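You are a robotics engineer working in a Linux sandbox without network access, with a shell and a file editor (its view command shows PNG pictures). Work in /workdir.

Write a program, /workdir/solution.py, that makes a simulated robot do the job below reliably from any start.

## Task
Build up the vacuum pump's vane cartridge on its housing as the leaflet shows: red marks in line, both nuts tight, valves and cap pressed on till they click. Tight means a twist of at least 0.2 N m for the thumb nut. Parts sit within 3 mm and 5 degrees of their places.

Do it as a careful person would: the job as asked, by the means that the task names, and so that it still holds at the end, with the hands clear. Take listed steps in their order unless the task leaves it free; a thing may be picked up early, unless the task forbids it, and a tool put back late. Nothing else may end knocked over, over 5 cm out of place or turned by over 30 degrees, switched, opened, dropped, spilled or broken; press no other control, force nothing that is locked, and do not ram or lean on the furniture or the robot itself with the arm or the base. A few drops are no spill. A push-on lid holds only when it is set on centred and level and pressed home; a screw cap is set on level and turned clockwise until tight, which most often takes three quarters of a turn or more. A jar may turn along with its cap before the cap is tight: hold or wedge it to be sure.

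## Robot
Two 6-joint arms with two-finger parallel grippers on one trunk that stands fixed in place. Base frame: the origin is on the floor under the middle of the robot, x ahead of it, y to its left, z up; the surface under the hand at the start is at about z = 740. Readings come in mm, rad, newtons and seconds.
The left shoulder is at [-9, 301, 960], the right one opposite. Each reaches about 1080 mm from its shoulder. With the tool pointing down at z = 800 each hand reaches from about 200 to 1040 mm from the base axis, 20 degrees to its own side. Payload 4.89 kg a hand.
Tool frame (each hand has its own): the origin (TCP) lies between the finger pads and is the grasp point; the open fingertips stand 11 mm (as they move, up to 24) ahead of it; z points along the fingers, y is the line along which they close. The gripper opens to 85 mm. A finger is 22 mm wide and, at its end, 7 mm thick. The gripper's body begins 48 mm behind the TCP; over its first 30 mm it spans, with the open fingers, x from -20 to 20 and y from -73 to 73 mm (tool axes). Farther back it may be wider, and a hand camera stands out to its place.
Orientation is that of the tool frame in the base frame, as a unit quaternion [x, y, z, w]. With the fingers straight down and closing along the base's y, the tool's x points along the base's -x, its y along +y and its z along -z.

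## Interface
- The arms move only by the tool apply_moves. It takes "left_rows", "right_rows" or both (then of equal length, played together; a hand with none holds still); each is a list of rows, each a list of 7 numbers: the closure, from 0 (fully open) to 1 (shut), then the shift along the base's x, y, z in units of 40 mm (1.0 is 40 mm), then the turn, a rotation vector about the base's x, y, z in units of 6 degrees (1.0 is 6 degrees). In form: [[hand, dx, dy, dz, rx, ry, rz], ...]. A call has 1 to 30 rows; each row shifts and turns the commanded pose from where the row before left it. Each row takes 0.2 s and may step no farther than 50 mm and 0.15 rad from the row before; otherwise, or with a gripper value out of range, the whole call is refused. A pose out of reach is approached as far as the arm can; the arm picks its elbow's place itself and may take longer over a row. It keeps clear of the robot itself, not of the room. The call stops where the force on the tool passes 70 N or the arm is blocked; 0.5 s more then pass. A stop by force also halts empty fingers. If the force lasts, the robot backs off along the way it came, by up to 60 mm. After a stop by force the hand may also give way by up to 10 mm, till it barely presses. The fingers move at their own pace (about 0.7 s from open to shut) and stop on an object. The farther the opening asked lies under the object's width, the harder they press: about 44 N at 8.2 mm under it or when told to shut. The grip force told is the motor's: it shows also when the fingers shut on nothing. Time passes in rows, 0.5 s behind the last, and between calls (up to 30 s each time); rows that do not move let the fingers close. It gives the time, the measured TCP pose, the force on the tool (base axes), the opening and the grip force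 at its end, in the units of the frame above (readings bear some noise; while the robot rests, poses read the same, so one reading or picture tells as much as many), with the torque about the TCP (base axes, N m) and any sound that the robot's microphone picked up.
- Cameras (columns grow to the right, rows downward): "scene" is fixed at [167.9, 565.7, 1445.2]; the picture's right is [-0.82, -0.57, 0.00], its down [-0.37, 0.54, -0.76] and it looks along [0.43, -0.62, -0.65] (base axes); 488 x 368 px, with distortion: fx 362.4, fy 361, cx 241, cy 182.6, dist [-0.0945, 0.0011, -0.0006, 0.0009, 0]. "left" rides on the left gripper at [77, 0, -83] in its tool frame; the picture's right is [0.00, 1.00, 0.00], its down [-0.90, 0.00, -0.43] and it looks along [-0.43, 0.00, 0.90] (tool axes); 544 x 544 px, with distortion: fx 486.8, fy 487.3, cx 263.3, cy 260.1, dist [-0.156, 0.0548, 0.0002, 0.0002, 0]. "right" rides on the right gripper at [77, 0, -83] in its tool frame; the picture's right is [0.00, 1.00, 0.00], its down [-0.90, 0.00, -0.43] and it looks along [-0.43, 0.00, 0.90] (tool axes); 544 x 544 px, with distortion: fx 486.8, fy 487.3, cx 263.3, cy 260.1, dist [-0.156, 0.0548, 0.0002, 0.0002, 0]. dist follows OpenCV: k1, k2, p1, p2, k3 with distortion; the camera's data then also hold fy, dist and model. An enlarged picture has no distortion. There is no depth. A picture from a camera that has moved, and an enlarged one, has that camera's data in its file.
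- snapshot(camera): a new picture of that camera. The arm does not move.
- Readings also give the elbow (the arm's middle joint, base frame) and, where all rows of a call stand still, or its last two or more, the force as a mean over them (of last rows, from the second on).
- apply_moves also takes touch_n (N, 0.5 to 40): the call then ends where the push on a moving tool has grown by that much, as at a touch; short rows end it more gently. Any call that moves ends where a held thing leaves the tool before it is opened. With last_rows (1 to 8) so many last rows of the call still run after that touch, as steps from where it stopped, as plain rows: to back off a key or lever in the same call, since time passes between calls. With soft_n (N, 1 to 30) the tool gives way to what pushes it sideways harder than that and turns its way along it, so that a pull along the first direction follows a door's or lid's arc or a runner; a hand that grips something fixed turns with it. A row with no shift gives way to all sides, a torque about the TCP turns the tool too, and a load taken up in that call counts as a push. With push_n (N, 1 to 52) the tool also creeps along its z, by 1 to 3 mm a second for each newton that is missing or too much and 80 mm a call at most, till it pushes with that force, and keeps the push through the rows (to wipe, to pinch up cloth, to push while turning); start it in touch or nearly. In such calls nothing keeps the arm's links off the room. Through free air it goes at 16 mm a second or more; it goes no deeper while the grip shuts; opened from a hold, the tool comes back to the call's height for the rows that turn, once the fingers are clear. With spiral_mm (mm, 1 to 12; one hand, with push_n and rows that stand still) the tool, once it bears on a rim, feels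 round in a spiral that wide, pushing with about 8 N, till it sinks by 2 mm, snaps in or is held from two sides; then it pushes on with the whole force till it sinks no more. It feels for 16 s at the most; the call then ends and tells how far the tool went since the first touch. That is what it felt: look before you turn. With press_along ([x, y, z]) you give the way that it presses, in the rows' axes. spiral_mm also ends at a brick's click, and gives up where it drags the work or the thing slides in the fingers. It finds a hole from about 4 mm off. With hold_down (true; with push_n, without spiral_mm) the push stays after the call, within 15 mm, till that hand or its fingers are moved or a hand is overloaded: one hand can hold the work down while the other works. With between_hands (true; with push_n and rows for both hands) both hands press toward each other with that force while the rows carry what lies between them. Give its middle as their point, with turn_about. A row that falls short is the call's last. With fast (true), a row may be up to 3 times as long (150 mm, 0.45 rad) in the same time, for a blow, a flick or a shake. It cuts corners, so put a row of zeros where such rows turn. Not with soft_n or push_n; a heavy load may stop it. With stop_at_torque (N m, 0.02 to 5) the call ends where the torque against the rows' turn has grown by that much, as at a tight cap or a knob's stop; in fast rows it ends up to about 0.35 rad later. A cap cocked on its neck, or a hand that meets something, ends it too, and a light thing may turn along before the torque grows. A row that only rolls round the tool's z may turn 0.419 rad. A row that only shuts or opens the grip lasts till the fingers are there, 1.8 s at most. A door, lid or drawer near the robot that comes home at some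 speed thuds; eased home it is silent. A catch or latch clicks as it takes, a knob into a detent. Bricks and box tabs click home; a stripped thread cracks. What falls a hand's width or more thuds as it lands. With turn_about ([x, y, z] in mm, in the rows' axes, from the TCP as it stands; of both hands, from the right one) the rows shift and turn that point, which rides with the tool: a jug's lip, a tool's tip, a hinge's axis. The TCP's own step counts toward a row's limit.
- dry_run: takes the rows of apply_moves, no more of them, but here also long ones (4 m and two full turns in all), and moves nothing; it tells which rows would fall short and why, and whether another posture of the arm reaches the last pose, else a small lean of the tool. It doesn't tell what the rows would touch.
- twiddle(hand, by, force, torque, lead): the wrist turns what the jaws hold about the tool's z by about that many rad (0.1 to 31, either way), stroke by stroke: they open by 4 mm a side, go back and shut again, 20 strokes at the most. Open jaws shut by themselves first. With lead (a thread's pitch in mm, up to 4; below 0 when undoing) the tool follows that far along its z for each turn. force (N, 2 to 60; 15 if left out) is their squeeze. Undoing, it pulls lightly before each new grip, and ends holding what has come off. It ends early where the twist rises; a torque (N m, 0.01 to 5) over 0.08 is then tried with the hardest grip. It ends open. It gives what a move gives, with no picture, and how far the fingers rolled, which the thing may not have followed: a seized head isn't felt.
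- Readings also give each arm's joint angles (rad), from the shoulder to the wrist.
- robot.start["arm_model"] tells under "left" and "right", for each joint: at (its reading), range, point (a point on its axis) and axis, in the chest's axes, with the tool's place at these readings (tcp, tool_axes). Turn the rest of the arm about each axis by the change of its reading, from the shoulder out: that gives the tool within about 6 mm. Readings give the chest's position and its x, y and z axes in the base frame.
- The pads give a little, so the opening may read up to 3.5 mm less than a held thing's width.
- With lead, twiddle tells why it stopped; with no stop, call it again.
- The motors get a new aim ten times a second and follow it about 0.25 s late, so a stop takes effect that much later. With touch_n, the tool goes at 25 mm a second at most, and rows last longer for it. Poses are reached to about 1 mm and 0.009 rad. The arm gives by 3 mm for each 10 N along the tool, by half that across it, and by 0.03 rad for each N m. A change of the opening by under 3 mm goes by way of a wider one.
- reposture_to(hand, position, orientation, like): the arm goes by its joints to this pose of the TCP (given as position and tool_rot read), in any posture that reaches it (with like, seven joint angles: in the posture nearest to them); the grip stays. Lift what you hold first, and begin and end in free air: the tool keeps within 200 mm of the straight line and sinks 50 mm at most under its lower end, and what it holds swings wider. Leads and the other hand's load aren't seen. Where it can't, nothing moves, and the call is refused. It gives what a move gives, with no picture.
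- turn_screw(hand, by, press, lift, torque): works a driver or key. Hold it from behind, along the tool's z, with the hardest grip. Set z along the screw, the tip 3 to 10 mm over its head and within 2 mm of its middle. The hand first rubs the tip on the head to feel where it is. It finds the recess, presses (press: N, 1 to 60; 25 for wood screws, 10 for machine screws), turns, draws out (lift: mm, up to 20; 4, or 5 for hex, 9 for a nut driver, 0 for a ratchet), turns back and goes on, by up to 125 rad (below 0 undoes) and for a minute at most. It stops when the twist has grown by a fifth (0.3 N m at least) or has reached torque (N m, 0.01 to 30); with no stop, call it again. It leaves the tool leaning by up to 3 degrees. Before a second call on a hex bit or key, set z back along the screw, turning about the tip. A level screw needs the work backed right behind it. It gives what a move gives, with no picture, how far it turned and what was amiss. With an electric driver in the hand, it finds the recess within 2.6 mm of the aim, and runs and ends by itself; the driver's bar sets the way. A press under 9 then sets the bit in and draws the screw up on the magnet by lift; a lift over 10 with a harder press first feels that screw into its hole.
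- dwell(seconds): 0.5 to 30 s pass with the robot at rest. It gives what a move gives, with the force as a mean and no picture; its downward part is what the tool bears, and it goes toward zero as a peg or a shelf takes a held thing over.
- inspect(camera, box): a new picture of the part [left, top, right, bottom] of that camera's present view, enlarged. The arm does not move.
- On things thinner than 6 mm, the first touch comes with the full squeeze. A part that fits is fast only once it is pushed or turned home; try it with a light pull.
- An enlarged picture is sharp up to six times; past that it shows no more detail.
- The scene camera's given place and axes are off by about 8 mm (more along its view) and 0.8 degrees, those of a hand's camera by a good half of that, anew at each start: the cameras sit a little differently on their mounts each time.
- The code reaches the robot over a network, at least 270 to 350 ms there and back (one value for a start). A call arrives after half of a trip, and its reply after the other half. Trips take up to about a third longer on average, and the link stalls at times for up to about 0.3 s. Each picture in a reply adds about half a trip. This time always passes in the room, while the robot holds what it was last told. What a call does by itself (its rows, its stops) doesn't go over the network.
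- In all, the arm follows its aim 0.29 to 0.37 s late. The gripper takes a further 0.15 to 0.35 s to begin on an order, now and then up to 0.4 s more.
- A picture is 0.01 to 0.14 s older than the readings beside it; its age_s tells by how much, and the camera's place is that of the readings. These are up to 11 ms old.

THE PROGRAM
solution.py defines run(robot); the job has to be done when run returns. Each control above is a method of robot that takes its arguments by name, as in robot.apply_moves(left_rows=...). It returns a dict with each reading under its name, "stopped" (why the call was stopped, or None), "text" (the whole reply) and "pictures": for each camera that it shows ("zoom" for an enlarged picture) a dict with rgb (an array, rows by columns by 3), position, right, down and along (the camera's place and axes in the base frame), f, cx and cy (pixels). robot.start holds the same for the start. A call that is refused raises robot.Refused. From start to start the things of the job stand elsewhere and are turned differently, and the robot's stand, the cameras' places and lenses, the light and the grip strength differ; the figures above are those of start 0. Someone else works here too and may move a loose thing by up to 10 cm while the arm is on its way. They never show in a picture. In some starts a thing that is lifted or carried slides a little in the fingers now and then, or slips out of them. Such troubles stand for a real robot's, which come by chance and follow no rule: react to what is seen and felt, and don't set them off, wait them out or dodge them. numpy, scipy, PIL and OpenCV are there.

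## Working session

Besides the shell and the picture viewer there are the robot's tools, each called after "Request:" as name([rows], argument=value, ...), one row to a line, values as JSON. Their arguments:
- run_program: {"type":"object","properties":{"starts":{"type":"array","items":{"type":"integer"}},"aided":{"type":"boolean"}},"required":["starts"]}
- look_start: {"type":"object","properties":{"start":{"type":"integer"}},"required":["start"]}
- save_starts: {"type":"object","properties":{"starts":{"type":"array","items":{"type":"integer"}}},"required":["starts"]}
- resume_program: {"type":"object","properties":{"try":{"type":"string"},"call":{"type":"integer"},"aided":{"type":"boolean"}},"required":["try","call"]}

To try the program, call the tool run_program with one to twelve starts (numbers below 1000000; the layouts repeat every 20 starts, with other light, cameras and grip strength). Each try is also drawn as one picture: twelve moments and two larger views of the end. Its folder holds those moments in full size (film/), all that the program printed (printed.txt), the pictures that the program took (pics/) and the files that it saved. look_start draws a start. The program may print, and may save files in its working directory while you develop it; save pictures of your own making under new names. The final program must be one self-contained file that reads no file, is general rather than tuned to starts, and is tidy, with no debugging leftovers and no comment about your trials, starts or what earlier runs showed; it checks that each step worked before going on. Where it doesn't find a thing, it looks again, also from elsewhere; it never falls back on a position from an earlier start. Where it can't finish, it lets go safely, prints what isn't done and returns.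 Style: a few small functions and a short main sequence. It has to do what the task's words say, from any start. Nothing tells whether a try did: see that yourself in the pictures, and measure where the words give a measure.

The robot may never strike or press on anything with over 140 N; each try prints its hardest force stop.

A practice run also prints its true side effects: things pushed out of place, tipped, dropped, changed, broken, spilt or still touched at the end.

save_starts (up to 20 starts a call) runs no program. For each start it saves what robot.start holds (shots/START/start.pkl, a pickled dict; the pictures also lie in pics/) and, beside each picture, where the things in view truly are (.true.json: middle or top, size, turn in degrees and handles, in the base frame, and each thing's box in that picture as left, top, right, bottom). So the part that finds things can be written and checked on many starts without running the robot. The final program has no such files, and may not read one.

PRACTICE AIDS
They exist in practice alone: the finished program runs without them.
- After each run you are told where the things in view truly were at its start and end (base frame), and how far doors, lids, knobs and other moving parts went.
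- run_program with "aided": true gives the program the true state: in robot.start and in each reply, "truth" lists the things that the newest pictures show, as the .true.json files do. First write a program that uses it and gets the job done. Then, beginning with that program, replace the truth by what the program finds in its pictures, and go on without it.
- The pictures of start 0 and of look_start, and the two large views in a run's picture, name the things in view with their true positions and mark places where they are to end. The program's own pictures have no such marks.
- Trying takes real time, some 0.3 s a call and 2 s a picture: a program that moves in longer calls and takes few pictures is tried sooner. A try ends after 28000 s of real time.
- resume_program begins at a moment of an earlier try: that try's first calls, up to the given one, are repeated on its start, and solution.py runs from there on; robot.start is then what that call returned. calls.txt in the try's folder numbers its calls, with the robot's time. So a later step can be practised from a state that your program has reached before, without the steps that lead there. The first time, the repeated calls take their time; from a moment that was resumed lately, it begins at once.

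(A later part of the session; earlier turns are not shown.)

```bash
cd /workdir && wc -l src/*.py dev/*.py && cat build.sh && cat src/a_shapes.py
```

```text
   327 src/a_shapes.py
   467 src/b_vision.py
   243 src/c_bench.py
   143 src/d_arm.py
   206 src/e_plan.py
   513 src/f_job.py
    34 dev/base.py
     5 dev/cmp_ex.py
    56 dev/collect.py
    80 dev/debug.py
    16 dev/exp_head.py
    69 dev/geo.py
    69 dev/harness.py
    47 dev/lib.py
    14 dev/mont.py
    12 dev/prep.py
     2 dev/raw.py
  1201 dev/solution_run010.py
     6 dev/sub.py
    36 dev/t_clue.py
    21 dev/t_det.py
    23 dev/t_exam.py
    21 dev/t_explan.py
    13 dev/t_exshow.py
    14 dev/t_hand.py
    17 dev/t_house.py
    18 dev/t_joint.py
    19 dev/t_look.py
    21 dev/t_map.py
    47 dev/t_mock.py
    67 dev/t_mock_drop.py
    24 dev/t_plan.py
    28 dev/t_shape.py
     5 dev/t_show.py
  3884 total
#!/bin/sh
cd /workdir; cat src/*.py > solution.py
if [ "$1" = final ]; then sed -i -E '/^ *(say|checkpoint)\(/d' solution.py; else cat dev/debug.py >> solution.py; fi
[ "$1" = drop ] && cat dev/harness.py >> solution.py
python3 -c "exec(open('solution.py').read())"
"""Build up the vacuum pump's vane cartridge on its housing, in the order of the leaflet.

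The hand cameras find the parts by colour and fit edge models to them.  Each part is picked
where the gripper has room, measured again in the fingers, set on under a force guard and then
looked at in its place.  Lengths are in mm, angles in degrees, poses are 4 x 4 matrices.
A part's frame has its origin in the middle of its underside, x along its long side.
"""
import re
from contextlib import suppress
from dataclasses import dataclass, field, replace
from functools import cached_property, lru_cache, partial
from itertools import product

import cv2
import numpy as np
from scipy.spatial.transform import Rotation

UP = np.array([0.0, 0.0, 1.0])


class Trouble(Exception):
    """Something went wrong in a way that calls for a fresh look and another try."""


class Missing(Exception):
    """A part cannot be found anywhere."""


# ---------------------------------------------------------------- poses

def pose(x=0.0, y=0.0, z=0.0, yaw=0.0, pitch=0.0, roll=0.0):
    matrix = np.eye(4)
    matrix[:3, :3] = Rotation.from_euler("ZYX", [yaw, pitch, roll], degrees=True).as_matrix()
    matrix[:3, 3] = x, y, z
    return matrix


def inverse(matrix):
    return np.linalg.inv(matrix)


def apply(matrix, points):
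    return np.asarray(points, float) @ matrix[:3, :3].T + matrix[:3, 3]


def nudged(matrix, shift, turn=(0.0, 0.0, 0.0)):
    """The pose shifted, and turned about its own origin, in the axes it is given in."""
    result = matrix.copy()
    result[:3, :3] = Rotation.from_rotvec(turn, degrees=True).as_matrix() @ matrix[:3, :3]
    result[:3, 3] += shift
    return result


def turn_between(start, end):
    return Rotation.from_matrix(end[:3, :3] @ start[:3, :3].T).as_rotvec(degrees=True)


def heading(matrix):
    """The turn about the vertical, read from the y axis, which is the one that leans least."""
    return np.degrees(np.arctan2(-matrix[0, 1], matrix[1, 1]))


def leaning(matrix):
    """The angle between a pose's z axis and the vertical."""
    return np.degrees(np.arccos(min(1.0, abs(matrix[2, 2]))))


def wrap(angle, period=360.0):
    return (angle + period / 2) % period - period / 2


def apart(first, second):
    return np.linalg.norm(first[:2, 3] - second[:2, 3])


# ---------------------------------------------------------------- shapes
# An edge sample is five vectors: its point, its tangent, the normals of the two faces that meet
# there, and a normal that makes it show as a crease (zero where it shows only as a silhouette).

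@lru_cache(maxsize=500)
def outline(a, b, r, count):
    """Points and outward normals round a rectangle of half sides a, b with corner radius r."""
    angles = np.radians(np.arange(0, 360, 2.0) + 1)
    normals = np.c_[np.cos(angles), np.sin(angles)]
    ring = np.sign(normals) * [a - r, b - r] + r * normals
    ring, normals = np.vstack([ring, ring[:1]]), np.vstack([normals, normals[:1]])
    run = np.r_[0, np.cumsum(np.linalg.norm(np.diff(ring, axis=0), axis=1))]
    stops = (np.arange(count) + 0.5) * run[-1] / count
    points, normals = (np.c_[np.interp(stops, run, v[:, 0]), np.interp(stops, run, v[:, 1]),
                             np.zeros(count)] for v in (ring, normals))
    return points, normals / np.linalg.norm(normals, axis=1, keepdims=True)


def samples(*vectors):
    return np.stack(np.broadcast_arrays(*vectors), axis=1).astype(float)


def rim(a, b, r, z, count, face=UP):
    points, normals = outline(a, b, r, count)
    return samples(points + z * UP, np.cross(UP, normals), face, normals, face)


def mark(x, y, z, r, count=12, a=None, b=None, face=UP):
    """The edge of a round or oblong hole, seen only from the side that it opens to."""
    points, normals = outline(a or r, b or r, r, count)
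    return samples(points + [x, y, z], np.cross(UP, normals), face, face, face)


def line(start, end, count, face=UP):
    start, end = np.array(start, float), np.array(end, float)
    points = start + np.outer((np.arange(count) + 0.5) / count, end - start)
    return samples(points, (end - start) / np.linalg.norm(end - start), face, face, face)


def sides(a, b, r, heights):
    """Upright lines that show where they form the silhouette."""
    facets = 4 if r < 1 else 36
    angles = np.arange(facets) * 2 * np.pi / facets
    left = np.c_[np.cos(angles), np.sin(angles), 0 * angles]
    right = np.roll(left, -1, axis=0)
    middle = (left + right) / np.linalg.norm(left + right, axis=1, keepdims=True)
    points = np.sign(middle) * [a - r, b - r, 0] + r * middle
    return np.vstack([samples(points + z * UP, UP, left, right, 0 * UP) for z in heights])


def prism(a, b, r, foot, top, count):
    return np.vstack([rim(a, b, r, top, count), rim(a, b, r, foot, count // 2, -UP),
                      sides(a, b, r, np.linspace(foot, top, 5)[1:-1])])


def bevel(a, b, z, face):
    """A bevelled end, which shows where it forms the silhouette."""
    points, normals = outline(a, b, 0.5, 20)
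    tangents, slope = np.cross(UP, normals), 0.83 * normals + 0.55 * face
    return np.vstack([samples(points - normals + z * UP, tangents, face, slope, 0 * UP),
                      samples(points + z * UP - 1.5 * face, tangents, slope, normals, 0 * UP)])


def moved(edges, matrix):
    result = edges @ matrix[:3, :3].T
    result[:, 0] += matrix[:3, 3]
    return result


STUDS = [(-37.0, 0.0), (37.0, 0.0)]
DOWEL_HOLES = [(-26.0, -20.5), (26.0, -20.5)]
NIPPLES = [(-17.0, 19.0), (17.0, 19.0)]
STUD_TOP, SHAFT_TOP, HOUSING_HEIGHT, FLANGE_HEIGHT = 87.2, 57.0, 40.0, 12.0
SLOTS, SLEEVES = [(x, -18.0) for x in (-54, -18, 18, 54)], [(-36.0, 18.0), (36.0, 18.0)]
RACK_HEIGHT, SLOT_DEPTH, SLEEVE_TOP, SLEEVE_DEPTH = 17.0, 5.0, 38.0, 25.6


def plate_edges(top, *more):
    holes = [mark(x, y, top, 3.05) for x, y in DOWEL_HOLES] + [mark(x, y, top, 3.3) for x, y in STUDS]
    return np.vstack([rim(47.9, 28.9, 11, top, 72), rim(47.9, 28.9, 11, 0, 24, -UP), *holes, *more])


@dataclass(eq=False)
class Kind:
    """A part's shape as it rests, upright or fallen."""
    name: str
    colour: str
    size: tuple             # half length, half width, corner radius, height
    period: float           # the turn after which it looks the same; 0 for round parts
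    edges: np.ndarray
    bite: float = 6.0       # how far the fingertips reach down its sides
    neck: float = 0.0       # the height below which it is too narrow to grip
    shell: np.ndarray = None  # edges that hold from all sides, if the others hold only from above
    righted: "Kind" = None  # what a fallen kind becomes by a quarter turn that lifts its x axis
    turn: np.ndarray = field(default_factory=pose)  # the upright part's pose in this frame

    @property
    def height(self):
        return self.size[3]

    @property
    def upright(self):
        return self.righted.upright if self.righted else self

    @property
    def round(self):
        return self.upright.size[2] == self.upright.size[1]

    @property
    def all_round(self):
        return self.edges if self.shell is None else self.shell

    def above(self, z):
        """The same kind with only those edges that lie over a height."""
        edges, shell = (some[some[:, 0, 2] > z] for some in (self.edges, self.all_round))
        return replace(self, edges=edges, shell=shell)


def round_kind(name, colour, r, height, foot, top, marks, rings, **rest):
    """A round part, with marks on its top and rings of these radii on its underside."""
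    edges = np.vstack([prism(r, r, r, foot, top, 40), *marks])
    shell = np.vstack([rim(r, r, r, top, 32), rim(r, r, r, foot, 32, -UP), sides(r, r, r, np.linspace(foot, top, 7)[1:-1]),
                       *marks, *[mark(0, 0, 0, ring, 32, face=-UP) for ring in rings]])
    return Kind(name, colour, (r, r, r, height), 0, edges, shell=shell, **rest)


def rotor_kind(name, height):
    r = 17.7
    body = prism(r, r, r, 0, height, 56)
    slots = [line((7.5 * sx, 2.5 * sy, height), (17 * sx, 2.5 * sy, height), 7) for sx in (-1, 1) for sy in (-1, 1)]
    edges = np.vstack([body[abs(body[:, 0, 1]) > 3], mark(0, 0, height, 0.2, 20, 5.55, 4.0), *slots])
    return Kind(name, "steel", (r, r, r, height), 180, edges, 12, shell=body)


def vane_kind(name, colour, height, bite):
    a, b = 6.25, 1.95
    shell = np.vstack([bevel(a, b, 0, -UP), bevel(a, b, height, UP), sides(a, b, 0.5, np.arange(2.3, height - 2, 1.57))])
    return Kind(name, colour, (a, b, 0.5, height), 180, prism(a, b, 0.5, 0.6, height - 1.2, 32), bite, shell=shell)


def lying(kind, period, yaw=0):
    """A kind on its side; with a yaw of 90, on its broad side."""
    deep, wide = kind.size[1::-1] if yaw else kind.size[:2]
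    turn = pose(-kind.height / 2, 0, deep, pitch=90) @ pose(yaw=yaw)
    return Kind(kind.name, kind.colour, (kind.height / 2, wide, 0.5, 2 * deep), period, moved(kind.all_round, turn),
                deep + 5, righted=kind, turn=turn)


def upside_down(side):
    kind = side.righted
    turn = pose(z=kind.height, pitch=180)
    return Kind(kind.name, kind.colour, kind.size, 0, moved(kind.all_round, turn), kind.height - 3, righted=side, turn=turn)


PLATE = (48.0, 29.0, 11.0)
SEAL = round_kind("shaft seal", "red", 11, 8, 0.25, 7.85, [mark(0, 0, 7.4, 6.6, 24)], [6.6], bite=4.5)
TALL_ROTOR, SHORT_ROTOR = rotor_kind("tall rotor", 23.8), rotor_kind("short rotor", 15.8)
TALL_STATOR, SHORT_STATOR = (Kind(name, "steel", (*PLATE, h), 360, plate_edges(h, mark(0, 3.3, h, 22.1, 32)), bite)
                             for name, h, bite in (("tall stator", 24.0, 16), ("short stator", 16.0, 13)))
TALL_VANE, SHORT_VANE = vane_kind("tall vane", "brown", 23.6, 12), vane_kind("short vane", "black", 15.6, 8.5)
MIDDLE_PLATE = Kind("middle plate", "steel", (*PLATE, 10.0), 360,
                    plate_edges(10, mark(0, 0, 10, 6.8, 16), mark(0, 22, 10, 2.75)), 8)
COVER = Kind("end cover", "steel", (*PLATE, 12.0), 360,
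             plate_edges(12, mark(0, 0, 17, 8.6, 12), mark(0, 0, 17, 6.8, 12),
                         *[mark(x, y, 18.3, 3) for x, y in NIPPLES]), 10)
DOWEL = Kind("dowel pin", "steel", (2.5, 2.5, 2.5, 84.0), 0,
             np.vstack([sides(2.5, 2.5, 2.5, np.linspace(4, 80, 20)), rim(1.6, 1.6, 1.6, 84, 16),
                        rim(1.6, 1.6, 1.6, 0, 16, -UP)]), 9)
COLLAR = round_kind("spacer collar", "black", 8, 10, 0.6, 9.5, [mark(0, 0, 10.1, 3.95, 16)], [3.95], bite=8)
NUT = round_kind("thumb nut", "brass", 12.45, 15, 5, 14.5, [mark(0, 0, 15.2, 3.95, 16)], [3.95, 6.7], bite=9, neck=5)
CAP = round_kind("bearing cap", "blue", 12.15, 12, 0.2, 11.2, [], [10.45], bite=8)
VALVE = round_kind("exhaust valve", "green", 7, 12, 0.35, 11.3, [], [4.3], bite=6)

FALLEN = {kind: [lying(kind, 180, 90), lying(kind, 180)] for kind in (TALL_VANE, SHORT_VANE)}
FALLEN |= {kind: [lying(kind, 180)] for kind in (SEAL, TALL_ROTOR, SHORT_ROTOR, DOWEL, COLLAR)}
FALLEN |= {kind: [side := lying(kind, 360), upside_down(side)] for kind in (NUT, CAP, VALVE)}

HOUSING = Kind("housing", "steel", (*PLATE, 0.0), 360,
               np.vstack([rim(48, 29, 11, 0, 96), mark(0, 0, 0, 11.65, 32),
                          *[mark(x, y, 0, 3.1, 16) for x, y in DOWEL_HOLES],
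                          *[mark(x, y, STUD_TOP, 2.0) for x, y in STUDS],
                          *[moved(sides(2.85, 2.85, 2.85, np.linspace(5, 80, 12)), pose(x, y)) for x, y in STUDS]]))
RACK = Kind("rack", "steel", (75.0, 34.0, 0.5, RACK_HEIGHT), 360,
            np.vstack([rim(75, 34, 0.5, RACK_HEIGHT, 96), *[mark(x, y, SLEEVE_TOP, 6) for x, y in SLEEVES],
                       *[mark(x, y, RACK_HEIGHT, 0.2, 12, 7, 2.5) for x, y in SLOTS]]))


@dataclass(eq=False)
class Part:
    kind: Kind
    pose: np.ndarray
    score: float = 1.0
    sunk: float = 0.0  # how deep it stands in a hole or slot

    @property
    def size(self):
        return self.kind.size

    @property
    def middle(self):
        return apply(self.pose, self.kind.height / 2 * UP)

    @property
    def tilted(self):
        return rise(self) > 0.4 or leaning(self.pose) > 4

    @property
    def body(self):
        """The part in the frame that it has when it stands upright."""
        return Part(self.kind.upright, self.pose @ self.kind.turn)


@dataclass(eq=False)
class Solid:
    """Something to keep clear of: a rounded box that reaches down from its top without end."""
    pose: np.ndarray
    size: tuple


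def post(frame, x, y, radius, height):
    return Solid(frame @ pose(x, y), (radius, radius, radius, height))


def rise(solid):
    """How far the highest corner of a leaning solid's top lies over the top's middle."""
    return abs(solid.pose[2, :2]) @ solid.size[:2]


def top_of(solid):
    return solid.pose[2, 3] + solid.size[3] + rise(solid)


def distance_outside(size, points):
    """Signed distance in plan from a rounded rectangle."""
    a, b, r = size[:3]
    dx, dy = abs(points[..., 0]) - a + r, abs(points[..., 1]) - b + r
    return np.hypot(np.maximum(dx, 0), np.maximum(dy, 0)) + np.minimum(np.maximum(dx, dy), 0) - r


def distance_from(solid, points):
    local = apply(inverse(solid.pose), points)
    return np.maximum(distance_outside(solid.size, local), local[..., 2] - solid.size[3])


def surround(solid, margin, z, count=32):
    return apply(solid.pose, outline(*[max(v + margin, 0.1) for v in solid.size[:3]], count)[0] + z * UP)


def overlap(first, second):
    """Whether either one reaches well into the other."""
    return any(distance_outside(one.size, apply(inverse(one.pose), surround(other, -3.5, 0))).min() < 1.5
               for one, other in ((first, second), (second, first)))
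```

```bash
cd /workdir && cat src/b_vision.py
```

```text
# ---------------------------------------------------------------- pictures

def lookup(image, pixels):
    """An image's values at rows of pixels."""
    if image.dtype == bool:
        return cv2.remap(image.view(np.uint8), np.float32(pixels), None, cv2.INTER_NEAREST)
    return cv2.remap(image, np.float32(pixels), None, cv2.INTER_LINEAR)


@lru_cache(maxsize=5)
def smoothed(view):
    return cv2.GaussianBlur(np.sqrt(view.rgb.astype(np.float32) + 2), (0, 0), 0.8)


@lru_cache(maxsize=3)
def edge_field(view):
    """The edges' direction as a doubled angle, of length near 1 on an edge."""
    dx, dy = (cv2.Sobel(smoothed(view), cv2.CV_32F, i, 1 - i, scale=1 / 8) for i in (1, 0))
    xx, yy, xy = (cv2.transform(first * second, np.ones((1, 3))) for first, second in ((dx, dx), (dy, dy), (dx, dy)))
    return np.dstack([xx - yy, 2 * xy]) / (xx + yy + 0.08)[..., None]


class View:
    """One picture of a hand camera, without distortion, placed by that camera's calibration."""

    def __init__(self, picture, camera):
        self.camera, self.rgb = camera, picture["rgb"]
        self.given_f, self.centre = picture["f"], np.array([picture["cx"], picture["cy"]])
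        if "dist" in picture:
            lens = np.array([[picture["f"], 0, picture["cx"]], [0, picture["fy"], picture["cy"]], [0, 0, 1]])
            pinhole = lens.copy()
            pinhole[1, 1] = picture["f"]
            self.rgb = cv2.undistort(self.rgb, lens, np.array(picture["dist"], float), None, pinhole)
        self.given = np.eye(4)
        self.given[:3, :3] = Rotation.from_matrix(
            np.array([picture["right"], picture["down"], picture["along"]]).T).as_matrix()
        self.given[:3, 3] = picture["position"]

    @property
    def pose(self):
        return nudged(self.given, -self.camera.offset) @ self.camera.error

    @property
    def tool(self):
        return nudged(self.given, -self.camera.offset) @ inverse(MOUNT)

    @property
    def f(self):
        return self.given_f * self.camera.scale

    def project(self, points):
        local = apply(inverse(self.pose), points)
        return local[..., :2] / local[..., 2:] * self.f + self.centre

    def on_plane(self, pixels, z):
        place = self.pose
        rays = np.c_[(pixels - self.centre) / self.f, np.ones(len(pixels))] @ place[:3, :3].T
        return place[:3, 3] + rays * (z - place[2, 3]) / rays[:, 2:]

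    def pixels_per_mm(self, point):
        return self.f / apply(inverse(self.pose), point)[2]

    def share(self, mask, points):
        """The share of these points that falls on the mask."""
        return lookup(mask, self.project(points)[None]).mean()

    @cached_property
    def clear(self):
        """The pixels that neither the border nor the open fingers cover."""
        mask = np.zeros(self.rgb.shape[:2], np.uint8)
        mask[3:-3, 3:-3] = 1
        for side in (-1, 1):
            finger = [(x, side * y, z) for x in (-15, 15) for y in (38, 65) for z in (-35, 15)]
            corners = self.project(apply(self.tool, finger)).astype(np.int32)
            cv2.fillConvexPoly(mask, cv2.convexHull(corners), 0)
        return mask > 0

    def lightness(self, pixels):
        return np.log(lookup(smoothed(self), pixels) ** 2 + 4).mean(-1)

    @cached_property
    def colours(self):
        """Masks of the parts' colours, judged against the bench's wood round about."""
        r, g, b = cv2.split(np.log(cv2.GaussianBlur(self.rgb.astype(np.float32), (0, 0), 0.7) + 6))
        tones = np.dstack([r - b, g - (r + b) / 2, (r + g + b) / 3])  # warmth, greenness, lightness
        if self.camera.wood is None:
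            seen = tones[self.clear]
            self.camera.wood = np.median(seen[seen[:, 0] > np.percentile(seen[:, 0], 40)], axis=0)
        alike = (abs(tones[..., :2] - self.camera.wood[:2]) < [0.15, 0.05]).all(axis=2) & self.clear
        wood = mean = np.median(tones[alike], axis=0) if alike.sum() > 2000 else self.camera.wood
        for limit, spread in ((0.22, 8), (0.15, 3)):
            weight = (abs(tones - wood) < [limit, 0.07, 3 * limit]).all(axis=2, keepdims=True) * np.float32(1)
            sums = cv2.resize(np.dstack([tones * weight, weight]), (68, 68), interpolation=cv2.INTER_AREA)
            sums = cv2.GaussianBlur(sums, (0, 0), spread) + np.float32(1e-3 * np.r_[mean, 1])
            wood = cv2.resize(sums[..., :3] / sums[..., 3:], tones.shape[1::-1])
        warm, green, light = cv2.split(tones - wood)
        masks = {"green": (green > 0.15) & (warm < -0.05) & (light < 0.25),
                 "brass": (green > 0.07) & ((warm > 0.15) | ((light > 0.25) & (warm > -0.2))),
                 "red": (green < -0.14) & (warm > -0.1), "brown": (abs(green - 0.22 * warm + 0.14) < 0.085) & (warm > 0.1),
                 "blue": (warm < -0.7) & (green < 0.1) & (light > -1.3),
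                 "steel": (warm < -0.2) & (warm > -0.75) & (abs(green) < 0.16) & (light > -1.1),
                 "black": (light < -0.5) & (abs(green) < 0.14) & (warm < 0.2) & (warm > -0.75),
                 "wood": (abs(warm) < 0.18) & (abs(green) < 0.07) & (light > -0.55)}
        masks = {name: mask & self.clear for name, mask in masks.items()}
        wide = cv2.morphologyEx(masks["wood"].astype(np.uint8), cv2.MORPH_OPEN, np.ones((5, 5)))
        _, labels, stats, _ = cv2.connectedComponentsWithStats(wide)
        masks["wood"] = (wide > 0) & (stats[labels, cv2.CC_STAT_AREA] > 3000)
        return masks


MOUNT = pose(77, 0, -83, pitch=-25.5) @ pose(yaw=90)


class Camera:
    """What is learnt about a hand camera: its true mount and focal length, and the wood's colour."""

    def __init__(self):
        self.error, self.scale, self.wood = np.eye(4), 1.0, None
        self.offset, self.offsets = np.zeros(3), []

    def view(self, picture, tool_position):
        view = View(picture, self)
        self.offsets.append((view.given @ inverse(MOUNT))[:3, 3] - tool_position)
        self.offset = np.median(self.offsets, axis=0)
        return view


# ---------------------------------------------------------------- fitting edge models

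def showing(edges, eye):
    """Which samples show from the eye, or from each of several eyes."""
    first, second, crease = (eye @ edges[:, k].T > (edges[:, 0] * edges[:, k]).sum(1) for k in (2, 3, 4))
    return (first ^ second) | crease


def measure(view, edges, reach):
    """Look across each showing sample for the picture's edge.

    Gives the points, how their pixels move across the edge as they move, the edges' distances
    in pixels and their weights."""
    place = view.pose
    edges = edges[showing(edges, place[:3, 3])]
    pixels = view.project(edges[:, 0])
    along = view.project(edges[:, 0] + 0.1 * edges[:, 1]) - pixels
    along /= np.linalg.norm(along, axis=1, keepdims=True)
    across = along[:, ::-1] * [-1, 1]
    steps = np.arange(-np.ceil(reach) - 1, np.ceil(reach) + 1.1, 0.5)
    profile = sum(lookup(smoothed(view), (pixels + k * along)[:, None] + across[:, None] * steps[:, None])
                  for k in (-1.2, 0, 1.2)) / 3
    slope, steps = np.linalg.norm(profile[:, 2:] - profile[:, :-2], axis=2), steps[1:-1]
    peaks = (slope[:, 1:-1] >= slope[:, :-2]) & (slope[:, 1:-1] >= slope[:, 2:])
    best = (peaks * np.sqrt(slope[:, 1:-1]) * np.exp(-(steps[1:-1] / reach) ** 2)).argmax(1)
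    rows = np.arange(len(best))
    before, peak, after = (slope[rows, best + k] for k in range(3))
    gaps = steps[best + 1] + np.clip(0.25 * (before - after) / np.minimum(before - 2 * peak + after, -1e-6), -1, 1)
    inside = ((pixels > reach + 2) & (pixels < len(view.rgb) - reach - 3)).all(1)
    weights = np.clip((peak - 0.1) / 0.3, 0, 1) * peaks[rows, best] * inside
    depth = (edges[:, 0] - place[:3, 3]) @ place[:3, 2]
    gradient = np.c_[across * view.f, -(across * (pixels - view.centre)).sum(1)] @ place[:3, :3].T
    return edges[:, 0], gradient / depth[:, None], gaps, weights


def solve(jacobian, gaps, weights, sigmas, done, spread):
    """A robust least-squares step; sigmas say how far each value may go from its first guess."""
    free = np.flatnonzero(sigmas)
    jacobian, stiffness, step = jacobian[:, free], np.asarray(sigmas, float)[free] ** -2, np.zeros(len(sigmas))
    for k in (3, 2, 1.5, 1, 1, 1):
        weighted = jacobian.T * (weights / (1 + ((gaps - jacobian @ step[free]) / (k * spread)) ** 2) ** 2)
        step[free] = np.linalg.solve(weighted @ jacobian + np.diag(stiffness), weighted @ gaps - stiffness * done[free])
    return step


def motion_jacobian(points, gradient, frame):
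    """How the samples' pixels move with a shift along, and a turn about, the frame's axes."""
    return np.c_[gradient @ frame[:3, :3], np.radians(np.cross(points - frame[:3, 3], gradient)) @ frame[:3, :3]]


def fit(views, kind, guess, sigmas, reach, axes=np.eye(4), pivot=(0, 0, 0)):
    """Fit a part's pose to pictures; its score is the share of the model that lies on edges."""
    found, done, frame = guess, np.zeros(6), axes.copy()
    scale = views[0].pixels_per_mm(guess[:3, 3])
    near = max(1.0, 0.25 * scale)
    for pixels in np.geomspace(max(reach * scale, 2 * near), 2 * near, 5):
        frame[:3, 3] = apply(found, pivot)
        points, gradient, gaps, weights = map(
            np.concatenate, zip(*[measure(view, moved(kind.edges, found), pixels) for view in views]))
        step = solve(motion_jacobian(points, gradient, frame), gaps, weights, sigmas, done, 0.4 * pixels)
        done += step
        found = nudged(frame, frame[:3, :3] @ step[:3], frame[:3, :3] @ step[3:]) @ inverse(frame) @ found
    hits = [weights * np.exp(-(gaps / near) ** 2)
            for _, _, gaps, weights in (measure(view, moved(kind.edges, found), 2 * near) for view in views)]
    return Part(kind, found, np.concatenate(hits).mean())


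def matches(view, field, edges, spots, turns):
    """How well a model's edges run along the picture's when it stands at each of some spots.

    It is turned the same way at all of them, or in its own way at each."""
    place = view.pose
    shown = showing(edges, ((place[:3, 3] - spots)[:, None] @ turns)[:, 0])
    edges, shown = edges[shown.any(0)], shown[:, shown.any(0)]
    points, tangents = (np.float32(place[:3, :3].T @ turns) @ np.float32(edges[:, k].T) for k in (0, 1))
    x, y, z = (points + np.float32(apply(inverse(place), spots))[..., None]).swapaxes(0, 1)
    x, y = x / z, y / z
    dx, dy = tangents[:, 0] - x * tangents[:, 2], tangents[:, 1] - y * tangents[:, 2]
    seen = lookup(field, np.dstack([v * float(view.f) + float(centre) for v, centre in zip((x, y), view.centre)]))
    match = (seen[..., 0] * (dy * dy - dx * dx) - seen[..., 1] * 2 * dx * dy) / (dx * dx + dy * dy + 1e-9)
    return (match * shown).sum(1) / shown.sum(1)


def blurred_edges(view, point, blur):
    """A picture's edge field, blurred by so many mm at a point."""
    return cv2.GaussianBlur(edge_field(view), (0, 0), max(0.6, blur * view.pixels_per_mm(point)))


def scan(view, edges, spots, yaws, step):
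    """Try a model at all spots and yaws; gives each spot's best score and yaw."""
    field = blurred_edges(view, spots.mean(0), 0.4 * step)
    scores = [np.concatenate([matches(view, field, edges, some, pose(yaw=yaw)[None, :3, :3])
                              for some in np.array_split(spots, len(spots) // 1000 + 1)]) for yaw in yaws]
    return np.max(scores, axis=0), np.asarray(yaws)[np.argmax(scores, axis=0)]


def guesses(view, kind, mask, z, limit):
    """The likeliest poses of a kind that stands at height z with its top on the mask."""
    a, b, r, height = kind.size
    step = np.clip(b / 7, 0.8, 3.5)
    scale = view.pixels_per_mm(view.on_plane(view.centre[None], z)[0])
    window, stride = int(max(3, 2 * b * scale)), max(1, int(step * scale))
    rows, columns = np.nonzero(cv2.blur(np.float32(mask), (window, window))[::stride, ::stride] > 0.27)
    if not 0 < len(rows) < 30000:
        return []
    spots = view.on_plane(np.c_[columns, rows] * stride, z + height) - height * UP
    edges, yaws = kind.edges, np.arange(0, 180, 12.0 if a < 20 else 4.0)
    if r == b:
        edges, yaws = prism(a, b, r, 0, height, 28), [0.0]
    elif b > 20:
        edges, yaws = rim(a, b, r, height, 36), np.arange(0, 180, 6.0)
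    scores, yaws = scan(view, edges, spots, yaws, step)
    found = []
    while len(found) < limit and scores.max() > 0.22:
        best = scores.argmax()
        found.append(pose(*spots[best], yaw=yaws[best]))
        scores[np.linalg.norm(spots - spots[best], axis=1) < max(b, 4)] = 0
    return found


def settle_guess(view, kind, guess):
    """Fit a kind that stands flat near a rough pose, trying each way round that it may stand."""
    starts = [guess]
    if kind.period == 360:
        starts.append(guess @ pose(yaw=180))
    elif kind.period and kind.size[2] == kind.size[1]:
        centre = fit([view], kind, guess, (3, 3, 0, 0, 0, 0), 2).pose[:3, 3]
        starts = [pose(*centre, yaw=scan(view, kind.edges, centre[None], np.arange(0, 180, 4.0), 1)[1][0])]
    sigmas = (3, 3, 0, 0, 0, 10 if kind.period else 0)
    reach = np.clip(kind.size[1] / 8, 1.2, 3)
    return max((fit([view], kind, start, sigmas, reach) for start in starts), key=lambda part: part.score)


def identify(view, family, guess):
    """Which of a family of look-alikes fits best where the first one was guessed."""
    top = view.project(apply(guess, family[0].height * UP))[None]
    starts = [view.on_plane(top, guess[2, 3] + kind.height)[0] - kind.height * UP for kind in family]
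    return max((settle_guess(view, kind, pose(*start, yaw=heading(guess))) for kind, start in zip(family, starts)),
               key=lambda part: part.score)


def fringe(view, part, margin):
    """Pixels at a margin in mm round a part's silhouette, one for each direction."""
    pixels = view.project(np.vstack([surround(part, 0, z, 64) for z in (0, part.size[3])]))
    directions = outline(1, 1, 1, 24)[1][:, :2]
    reach = pixels @ directions.T
    scale = view.pixels_per_mm(part.pose[:3, 3])
    weights = np.exp((reach - reach.max(0)) / (0.3 * scale))
    return ((weights / weights.sum(0)).T @ pixels + directions * margin * scale)[None]


def looks_right(view, part):
    """Whether a part is in full view, of its own colour and stands out from what is round it."""
    kind, colour = part.kind, view.colours[part.kind.colour]
    face = surround(part, -min(2.0, kind.size[1] * 0.6), kind.height - 0.5)
    if view.share(view.clear, surround(part, 0, kind.height)) < 0.85 or view.share(colour, face) < 0.5:
        return False
    if kind.colour == "steel":
        return True
    inside, outside = fringe(view, part, -1.2), fringe(view, part, 2.5)
    if lookup(colour, inside).mean() < (0.75 if kind.period else 0.5):
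        return False
    if kind.colour == "black":
        contrast = view.lightness(outside) - view.lightness(inside)
        return np.percentile(contrast, 15 if kind.period else 45) > 0.15
    return lookup(colour, outside).mean() < 0.4


def silhouettes(view, solids, floor, grow):
    mask = np.zeros(view.rgb.shape[:2], np.uint8)
    for solid in solids:
        count = int(24 + solid.size[0])
        points = np.vstack([surround(solid, grow, z, count) for z in (0, solid.size[3] + grow)])
        points[:, 2] = np.maximum(points[:, 2], floor)
        points = points[apply(inverse(view.pose), points)[:, 2] > 20]
        if len(points):
            cv2.fillConvexPoly(mask, cv2.convexHull(np.int32(view.project(points).round())), 1)
    return mask > 0


def detect(view, family, z, free, limit=5):
    """All parts of a family of look-alikes that stand at height z on the free pixels."""
    mask = view.colours[family[0].colour] & free
    found = [identify(view, family, guess) for guess in guesses(view, family[0], mask, z, limit)]
    return strongest([part for part in found if part.score > 0.42 and looks_right(view, part)
                      and view.share(free, np.vstack([surround(part, -1, z) for z in (1, part.size[3])])) > 0.6])


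def strongest(parts):
    kept = []
    for part in sorted(parts, key=lambda part: -part.score):
        if not any(overlap(part, other) for other in kept):
            kept.append(part)
    return kept


def refind(view, kind, guess, radius, turn=0.0):
    """Find a part again that stands within some way of a guess."""
    step = np.clip(kind.size[1] / 12, 0.7, 1.5)
    span = np.arange(-radius, radius + step, step)
    shifts = np.array([(x, y, 0) for x in span for y in span])
    edges = np.vstack([kind.edges, kind.all_round]) @ guess[:3, :3].T
    scores, yaws = scan(view, edges, guess[:3, 3] + shifts, np.arange(-turn, turn + 1, 2.0), step)
    best = np.argmax(scores - 0.08 * np.linalg.norm(shifts, axis=1) / radius)
    return fit([view], kind, nudged(guess, shifts[best], yaws[best] * UP), (3, 3, 0, 0, 0, 5 * bool(kind.period)), 1.5 * step)


def find_over(view, kind, seat, height):
    """Find a part by its top, at its seat or up to some height over it."""
    top = kind.above(kind.height - (9 if kind is DOWEL else 3))
    spots = seat[:3, 3] + np.outer(np.arange(-1, height, 0.5), UP)
    scores, _ = scan(view, top.edges, spots, [heading(seat)], 1)
    starts = [seat, pose(*spots[scores.argmax()], heading(seat))]
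    found = [fit([view], top, start, (0.6, 0.6, 2, 0, 0, 2 if kind.period else 0), 1.3) for start in starts]
    return found[1] if found[1].score > found[0].score + 0.1 else found[0]


def shows_colour(view, part):
    """Whether a part's place on the stack has the part's colour."""
    kind = part.kind
    if kind.name != SHORT_VANE.name:
        face = surround(part, -min(2.0, kind.size[1] * 0.6), kind.height - 0.3)
        return kind.colour == "steel" or view.share(view.colours[kind.colour], face) > 0.25
    # A black vane shows in its dark slot only by the still darker lines along its sides.
    across = np.array([[(x, y, kind.height) for y in np.linspace(-6, 6, 49)] for x in np.linspace(-2, 2, 9)])
    light = view.lightness(view.project(apply(part.pose, across)))
    say("slot", np.median(light.min(1)) - (np.median(light[:, [0, -1]]) + view.camera.wood[2]) / 2)
    return np.median(light.min(1)) < (np.median(light[:, [0, -1]]) + view.camera.wood[2]) / 2 - 1.65


def skin(kind, margin):
    """Points at a margin from the sides of a kind's body, in the kind's frame."""
    body = Part(kind, np.eye(4)).body
    heights = np.linspace(1, body.size[3] - 1, int(body.size[3] / 8) + 2)
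    return np.vstack([surround(body, margin - body.size[0] / 2 * (z < body.kind.neck), z, 8) for z in heights])


def resting(kind, tries, ground):
    """Origins and turns of a kind that is let down on the ground at rows of x, y, yaw, pitch and roll."""
    turns = Rotation.from_euler("ZYX", tries[:, 2:], degrees=True).as_matrix()
    origins = tries[:, :3] * [1, 1, 0] - turns[..., 2] * kind.height / 2
    points = skin(kind, 0) @ turns.swapaxes(1, 2) + origins[:, None]
    origins[:, 2] += (ground(points) - points[..., 2]).max(1)
    return origins, turns


def evolve(views, evidence, kind, spot, radius, ground):
    """Likely poses near a spot of a kind that may lean, from a search that narrows round by round."""
    chance, length, tilts = np.random.default_rng(0), max(kind.size[0], kind.height / 2, 12), np.array([1, not kind.round])
    count = int(500 * length)
    tries = np.c_[spot[:2] + chance.uniform(-radius, radius, (count, 2)), chance.uniform(0, 360, count),
                  chance.normal(0, 20, (count, 2)) * tilts * (chance.random((count, 1)) < 0.7)]
    for spread in np.geomspace(3, 0.3, 12):
        origins, turns = resting(kind, tries, ground)
        inside = skin(kind, -1.3) @ turns.swapaxes(1, 2) + origins[:, None]
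        scores = np.mean([lookup(signs, view.project(inside)).mean(1) for view, signs in zip(views, evidence)], axis=0)
        best = np.argsort(-scores)[:count // 4]
        scores = 0.15 * spread * scores[best] - 0.001 * np.hypot(*tries[best, 3:].T) + np.mean(
            [matches(view, blurred_edges(view, spot, 0.4 * spread), kind.all_round, origins[best], turns[best])
             for view in views], axis=0)
        best = best[np.argsort(-scores)[:50]]
        steps = chance.normal(0, spread, (550, 5)) * np.r_[0.6, 0.6, 50 / length, tilts * 70 / length]
        way = np.radians(np.tile(tries[best, 2], 11))
        steps[:, :2] += np.c_[np.cos(way), np.sin(way)] * chance.normal(0, spread * (kind.size[0] // 12), (550, 1))
        if spread < 1.4:
            yield pose(*origins[best[0]], *tries[best[0], 2:])
        tries = np.vstack([tries[best], np.tile(tries[best], (11, 1)) + steps])
        tries[:, 3:] = tries[:, 3:].clip(-48, 48)


def polish(views, kind, guess, ground):
    """A kind fitted to several pictures, leaning and level, each with how many edges it accounts for."""
    shape, free = replace(kind, edges=kind.all_round), (3 * (not kind.round or not kind.righted), 3, 3)
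    part = fit(views, shape, guess, (1, 1, 1, *free), 1, guess, kind.height / 2 * UP)
    level = pose(*part.middle[:2], ground(part.middle[None, None])[0, 0], heading(part.pose))
    for place, trust in ((part.pose, 0.85), (fit(views, shape, level, (1, 1, 0, 0, 0, 3), 1).pose, 1)):
        scores = np.array([fit([view], shape, place, (0.3, 0.3, 0.3, 0, 0, 0), 0.7).score for view in views])
        counts = [showing(shape.edges, apply(inverse(place), view.pose[:3, 3])).sum() for view in views]
        yield Part(kind, place, np.sort(scores)[-2:].mean()), (trust * scores - 0.3) @ counts


def find_fallen(views, evidence, kind, spot, radius, ground):
    """A part near a spot in whichever of its postures accounts for the most edges."""
    found = [entry for each in (kind, *FALLEN.get(kind, [])) for guess in evolve(views, evidence, each, spot, radius, ground)
             for entry in polish(views, each, guess, ground)]
    say("postures", [(round(gain), round(float(p.score), 2), round(leaning(p.pose))) for p, gain in [max(found[k:k + 16], key=lambda e: e[1]) for k in range(0, len(found), 16)]])
    part = max(found, key=lambda entry: entry[1])[0]
    inside = apply(part.pose, skin(part.kind, -1.3))
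    coloured = max(view.share(view.colours[kind.colour], inside) for view in views)
    unknown = max(view.share(signs > 0, inside) for view, signs in zip(views, evidence))
    say("colour", [round(float(view.share(view.colours[kind.colour], inside)), 2) for view in views], unknown)
    if part.kind is kind and kind.size[0] > 15 and not part.tilted:
        part = settle_guess(views[len(views) // 2], kind, part.pose)
    possible = coloured > 0.35 and (part.kind is not DOWEL or part.tilted)
    return replace(part, score=(part.score + 0.25 * unknown - 0.05) * possible)


def housings(view, bench):
    """What may be the housing: a steel plate of its pattern on a dark flange."""
    found = []
    dark = view.colours["black"] | view.colours["blue"]
    wide = cv2.morphologyEx(np.uint8(dark), cv2.MORPH_OPEN, np.ones((5, 5)))
    near = cv2.distanceTransform(1 - wide, cv2.DIST_L2, 3) < 40
    for guess in guesses(view, HOUSING, view.colours["steel"] & near, bench + HOUSING_HEIGHT, 4):
        part = max((fit([view], HOUSING, guess @ pose(yaw=yaw), (4, 4, 8, 0, 0, 10), 4) for yaw in (0, 180)),
                   key=lambda part: part.score)
        part.score *= view.share(dark, surround(part, 10, FLANGE_HEIGHT - HOUSING_HEIGHT)) ** 0.5
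        found.append(part)
    return found


def calibrate(views, housing):
    """Fit one camera's mount and focal length, and the housing's pose, to views of the housing."""
    camera, done = views[0].camera, np.zeros(11)
    sigmas = np.array([15, 15, 25, 1.5, 1.5, 1.5, 0.6, 30, 30, 30, 10])

    def sighted(view, depth):
        camera.error, camera.scale = pose(z=depth), 1.0
        return fit([view], HOUSING, refind(view, HOUSING, housing, 24, 2).pose, (5, 5, 8, 1, 1, 2), 3)

    depth = max((0, -12, 12, -24, 24), key=lambda depth: sighted(views[1], depth).score)
    seen = [sighted(view, depth).pose for view in views]
    for reach in (12, 8, 5, 4, 3, 3):
        blocks = []
        for view, own in zip(views, seen):
            points, gradient, gaps, weights = measure(view, moved(HOUSING.edges, own), reach)
            gaps += (gradient * (points - apply(housing @ inverse(own), points))).sum(1)
            depth = apply(inverse(view.pose), points)[:, 2]
            zoom = -0.01 * depth * (gradient @ view.pose[:3, 2])
            body = motion_jacobian(points, gradient, pose(*housing[:3, 3]))[:, [0, 1, 2, 5]]
            blocks.append((np.c_[-motion_jacobian(points, gradient, view.pose), zoom, body], gaps, weights))
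        jacobian, gaps, weights = map(np.concatenate, zip(*blocks))
        step = solve(jacobian, gaps, weights * 0.2, sigmas, done, 0.35 * reach)
        done += step
        camera.error = camera.error @ nudged(np.eye(4), step[:3], step[3:6])
        camera.scale *= 1 + step[6] / 100
        housing = nudged(housing, step[7:10], step[10] * UP)
        seen = [housing] * len(views)
    return fit(views, HOUSING, housing, np.zeros(6), 0)
```

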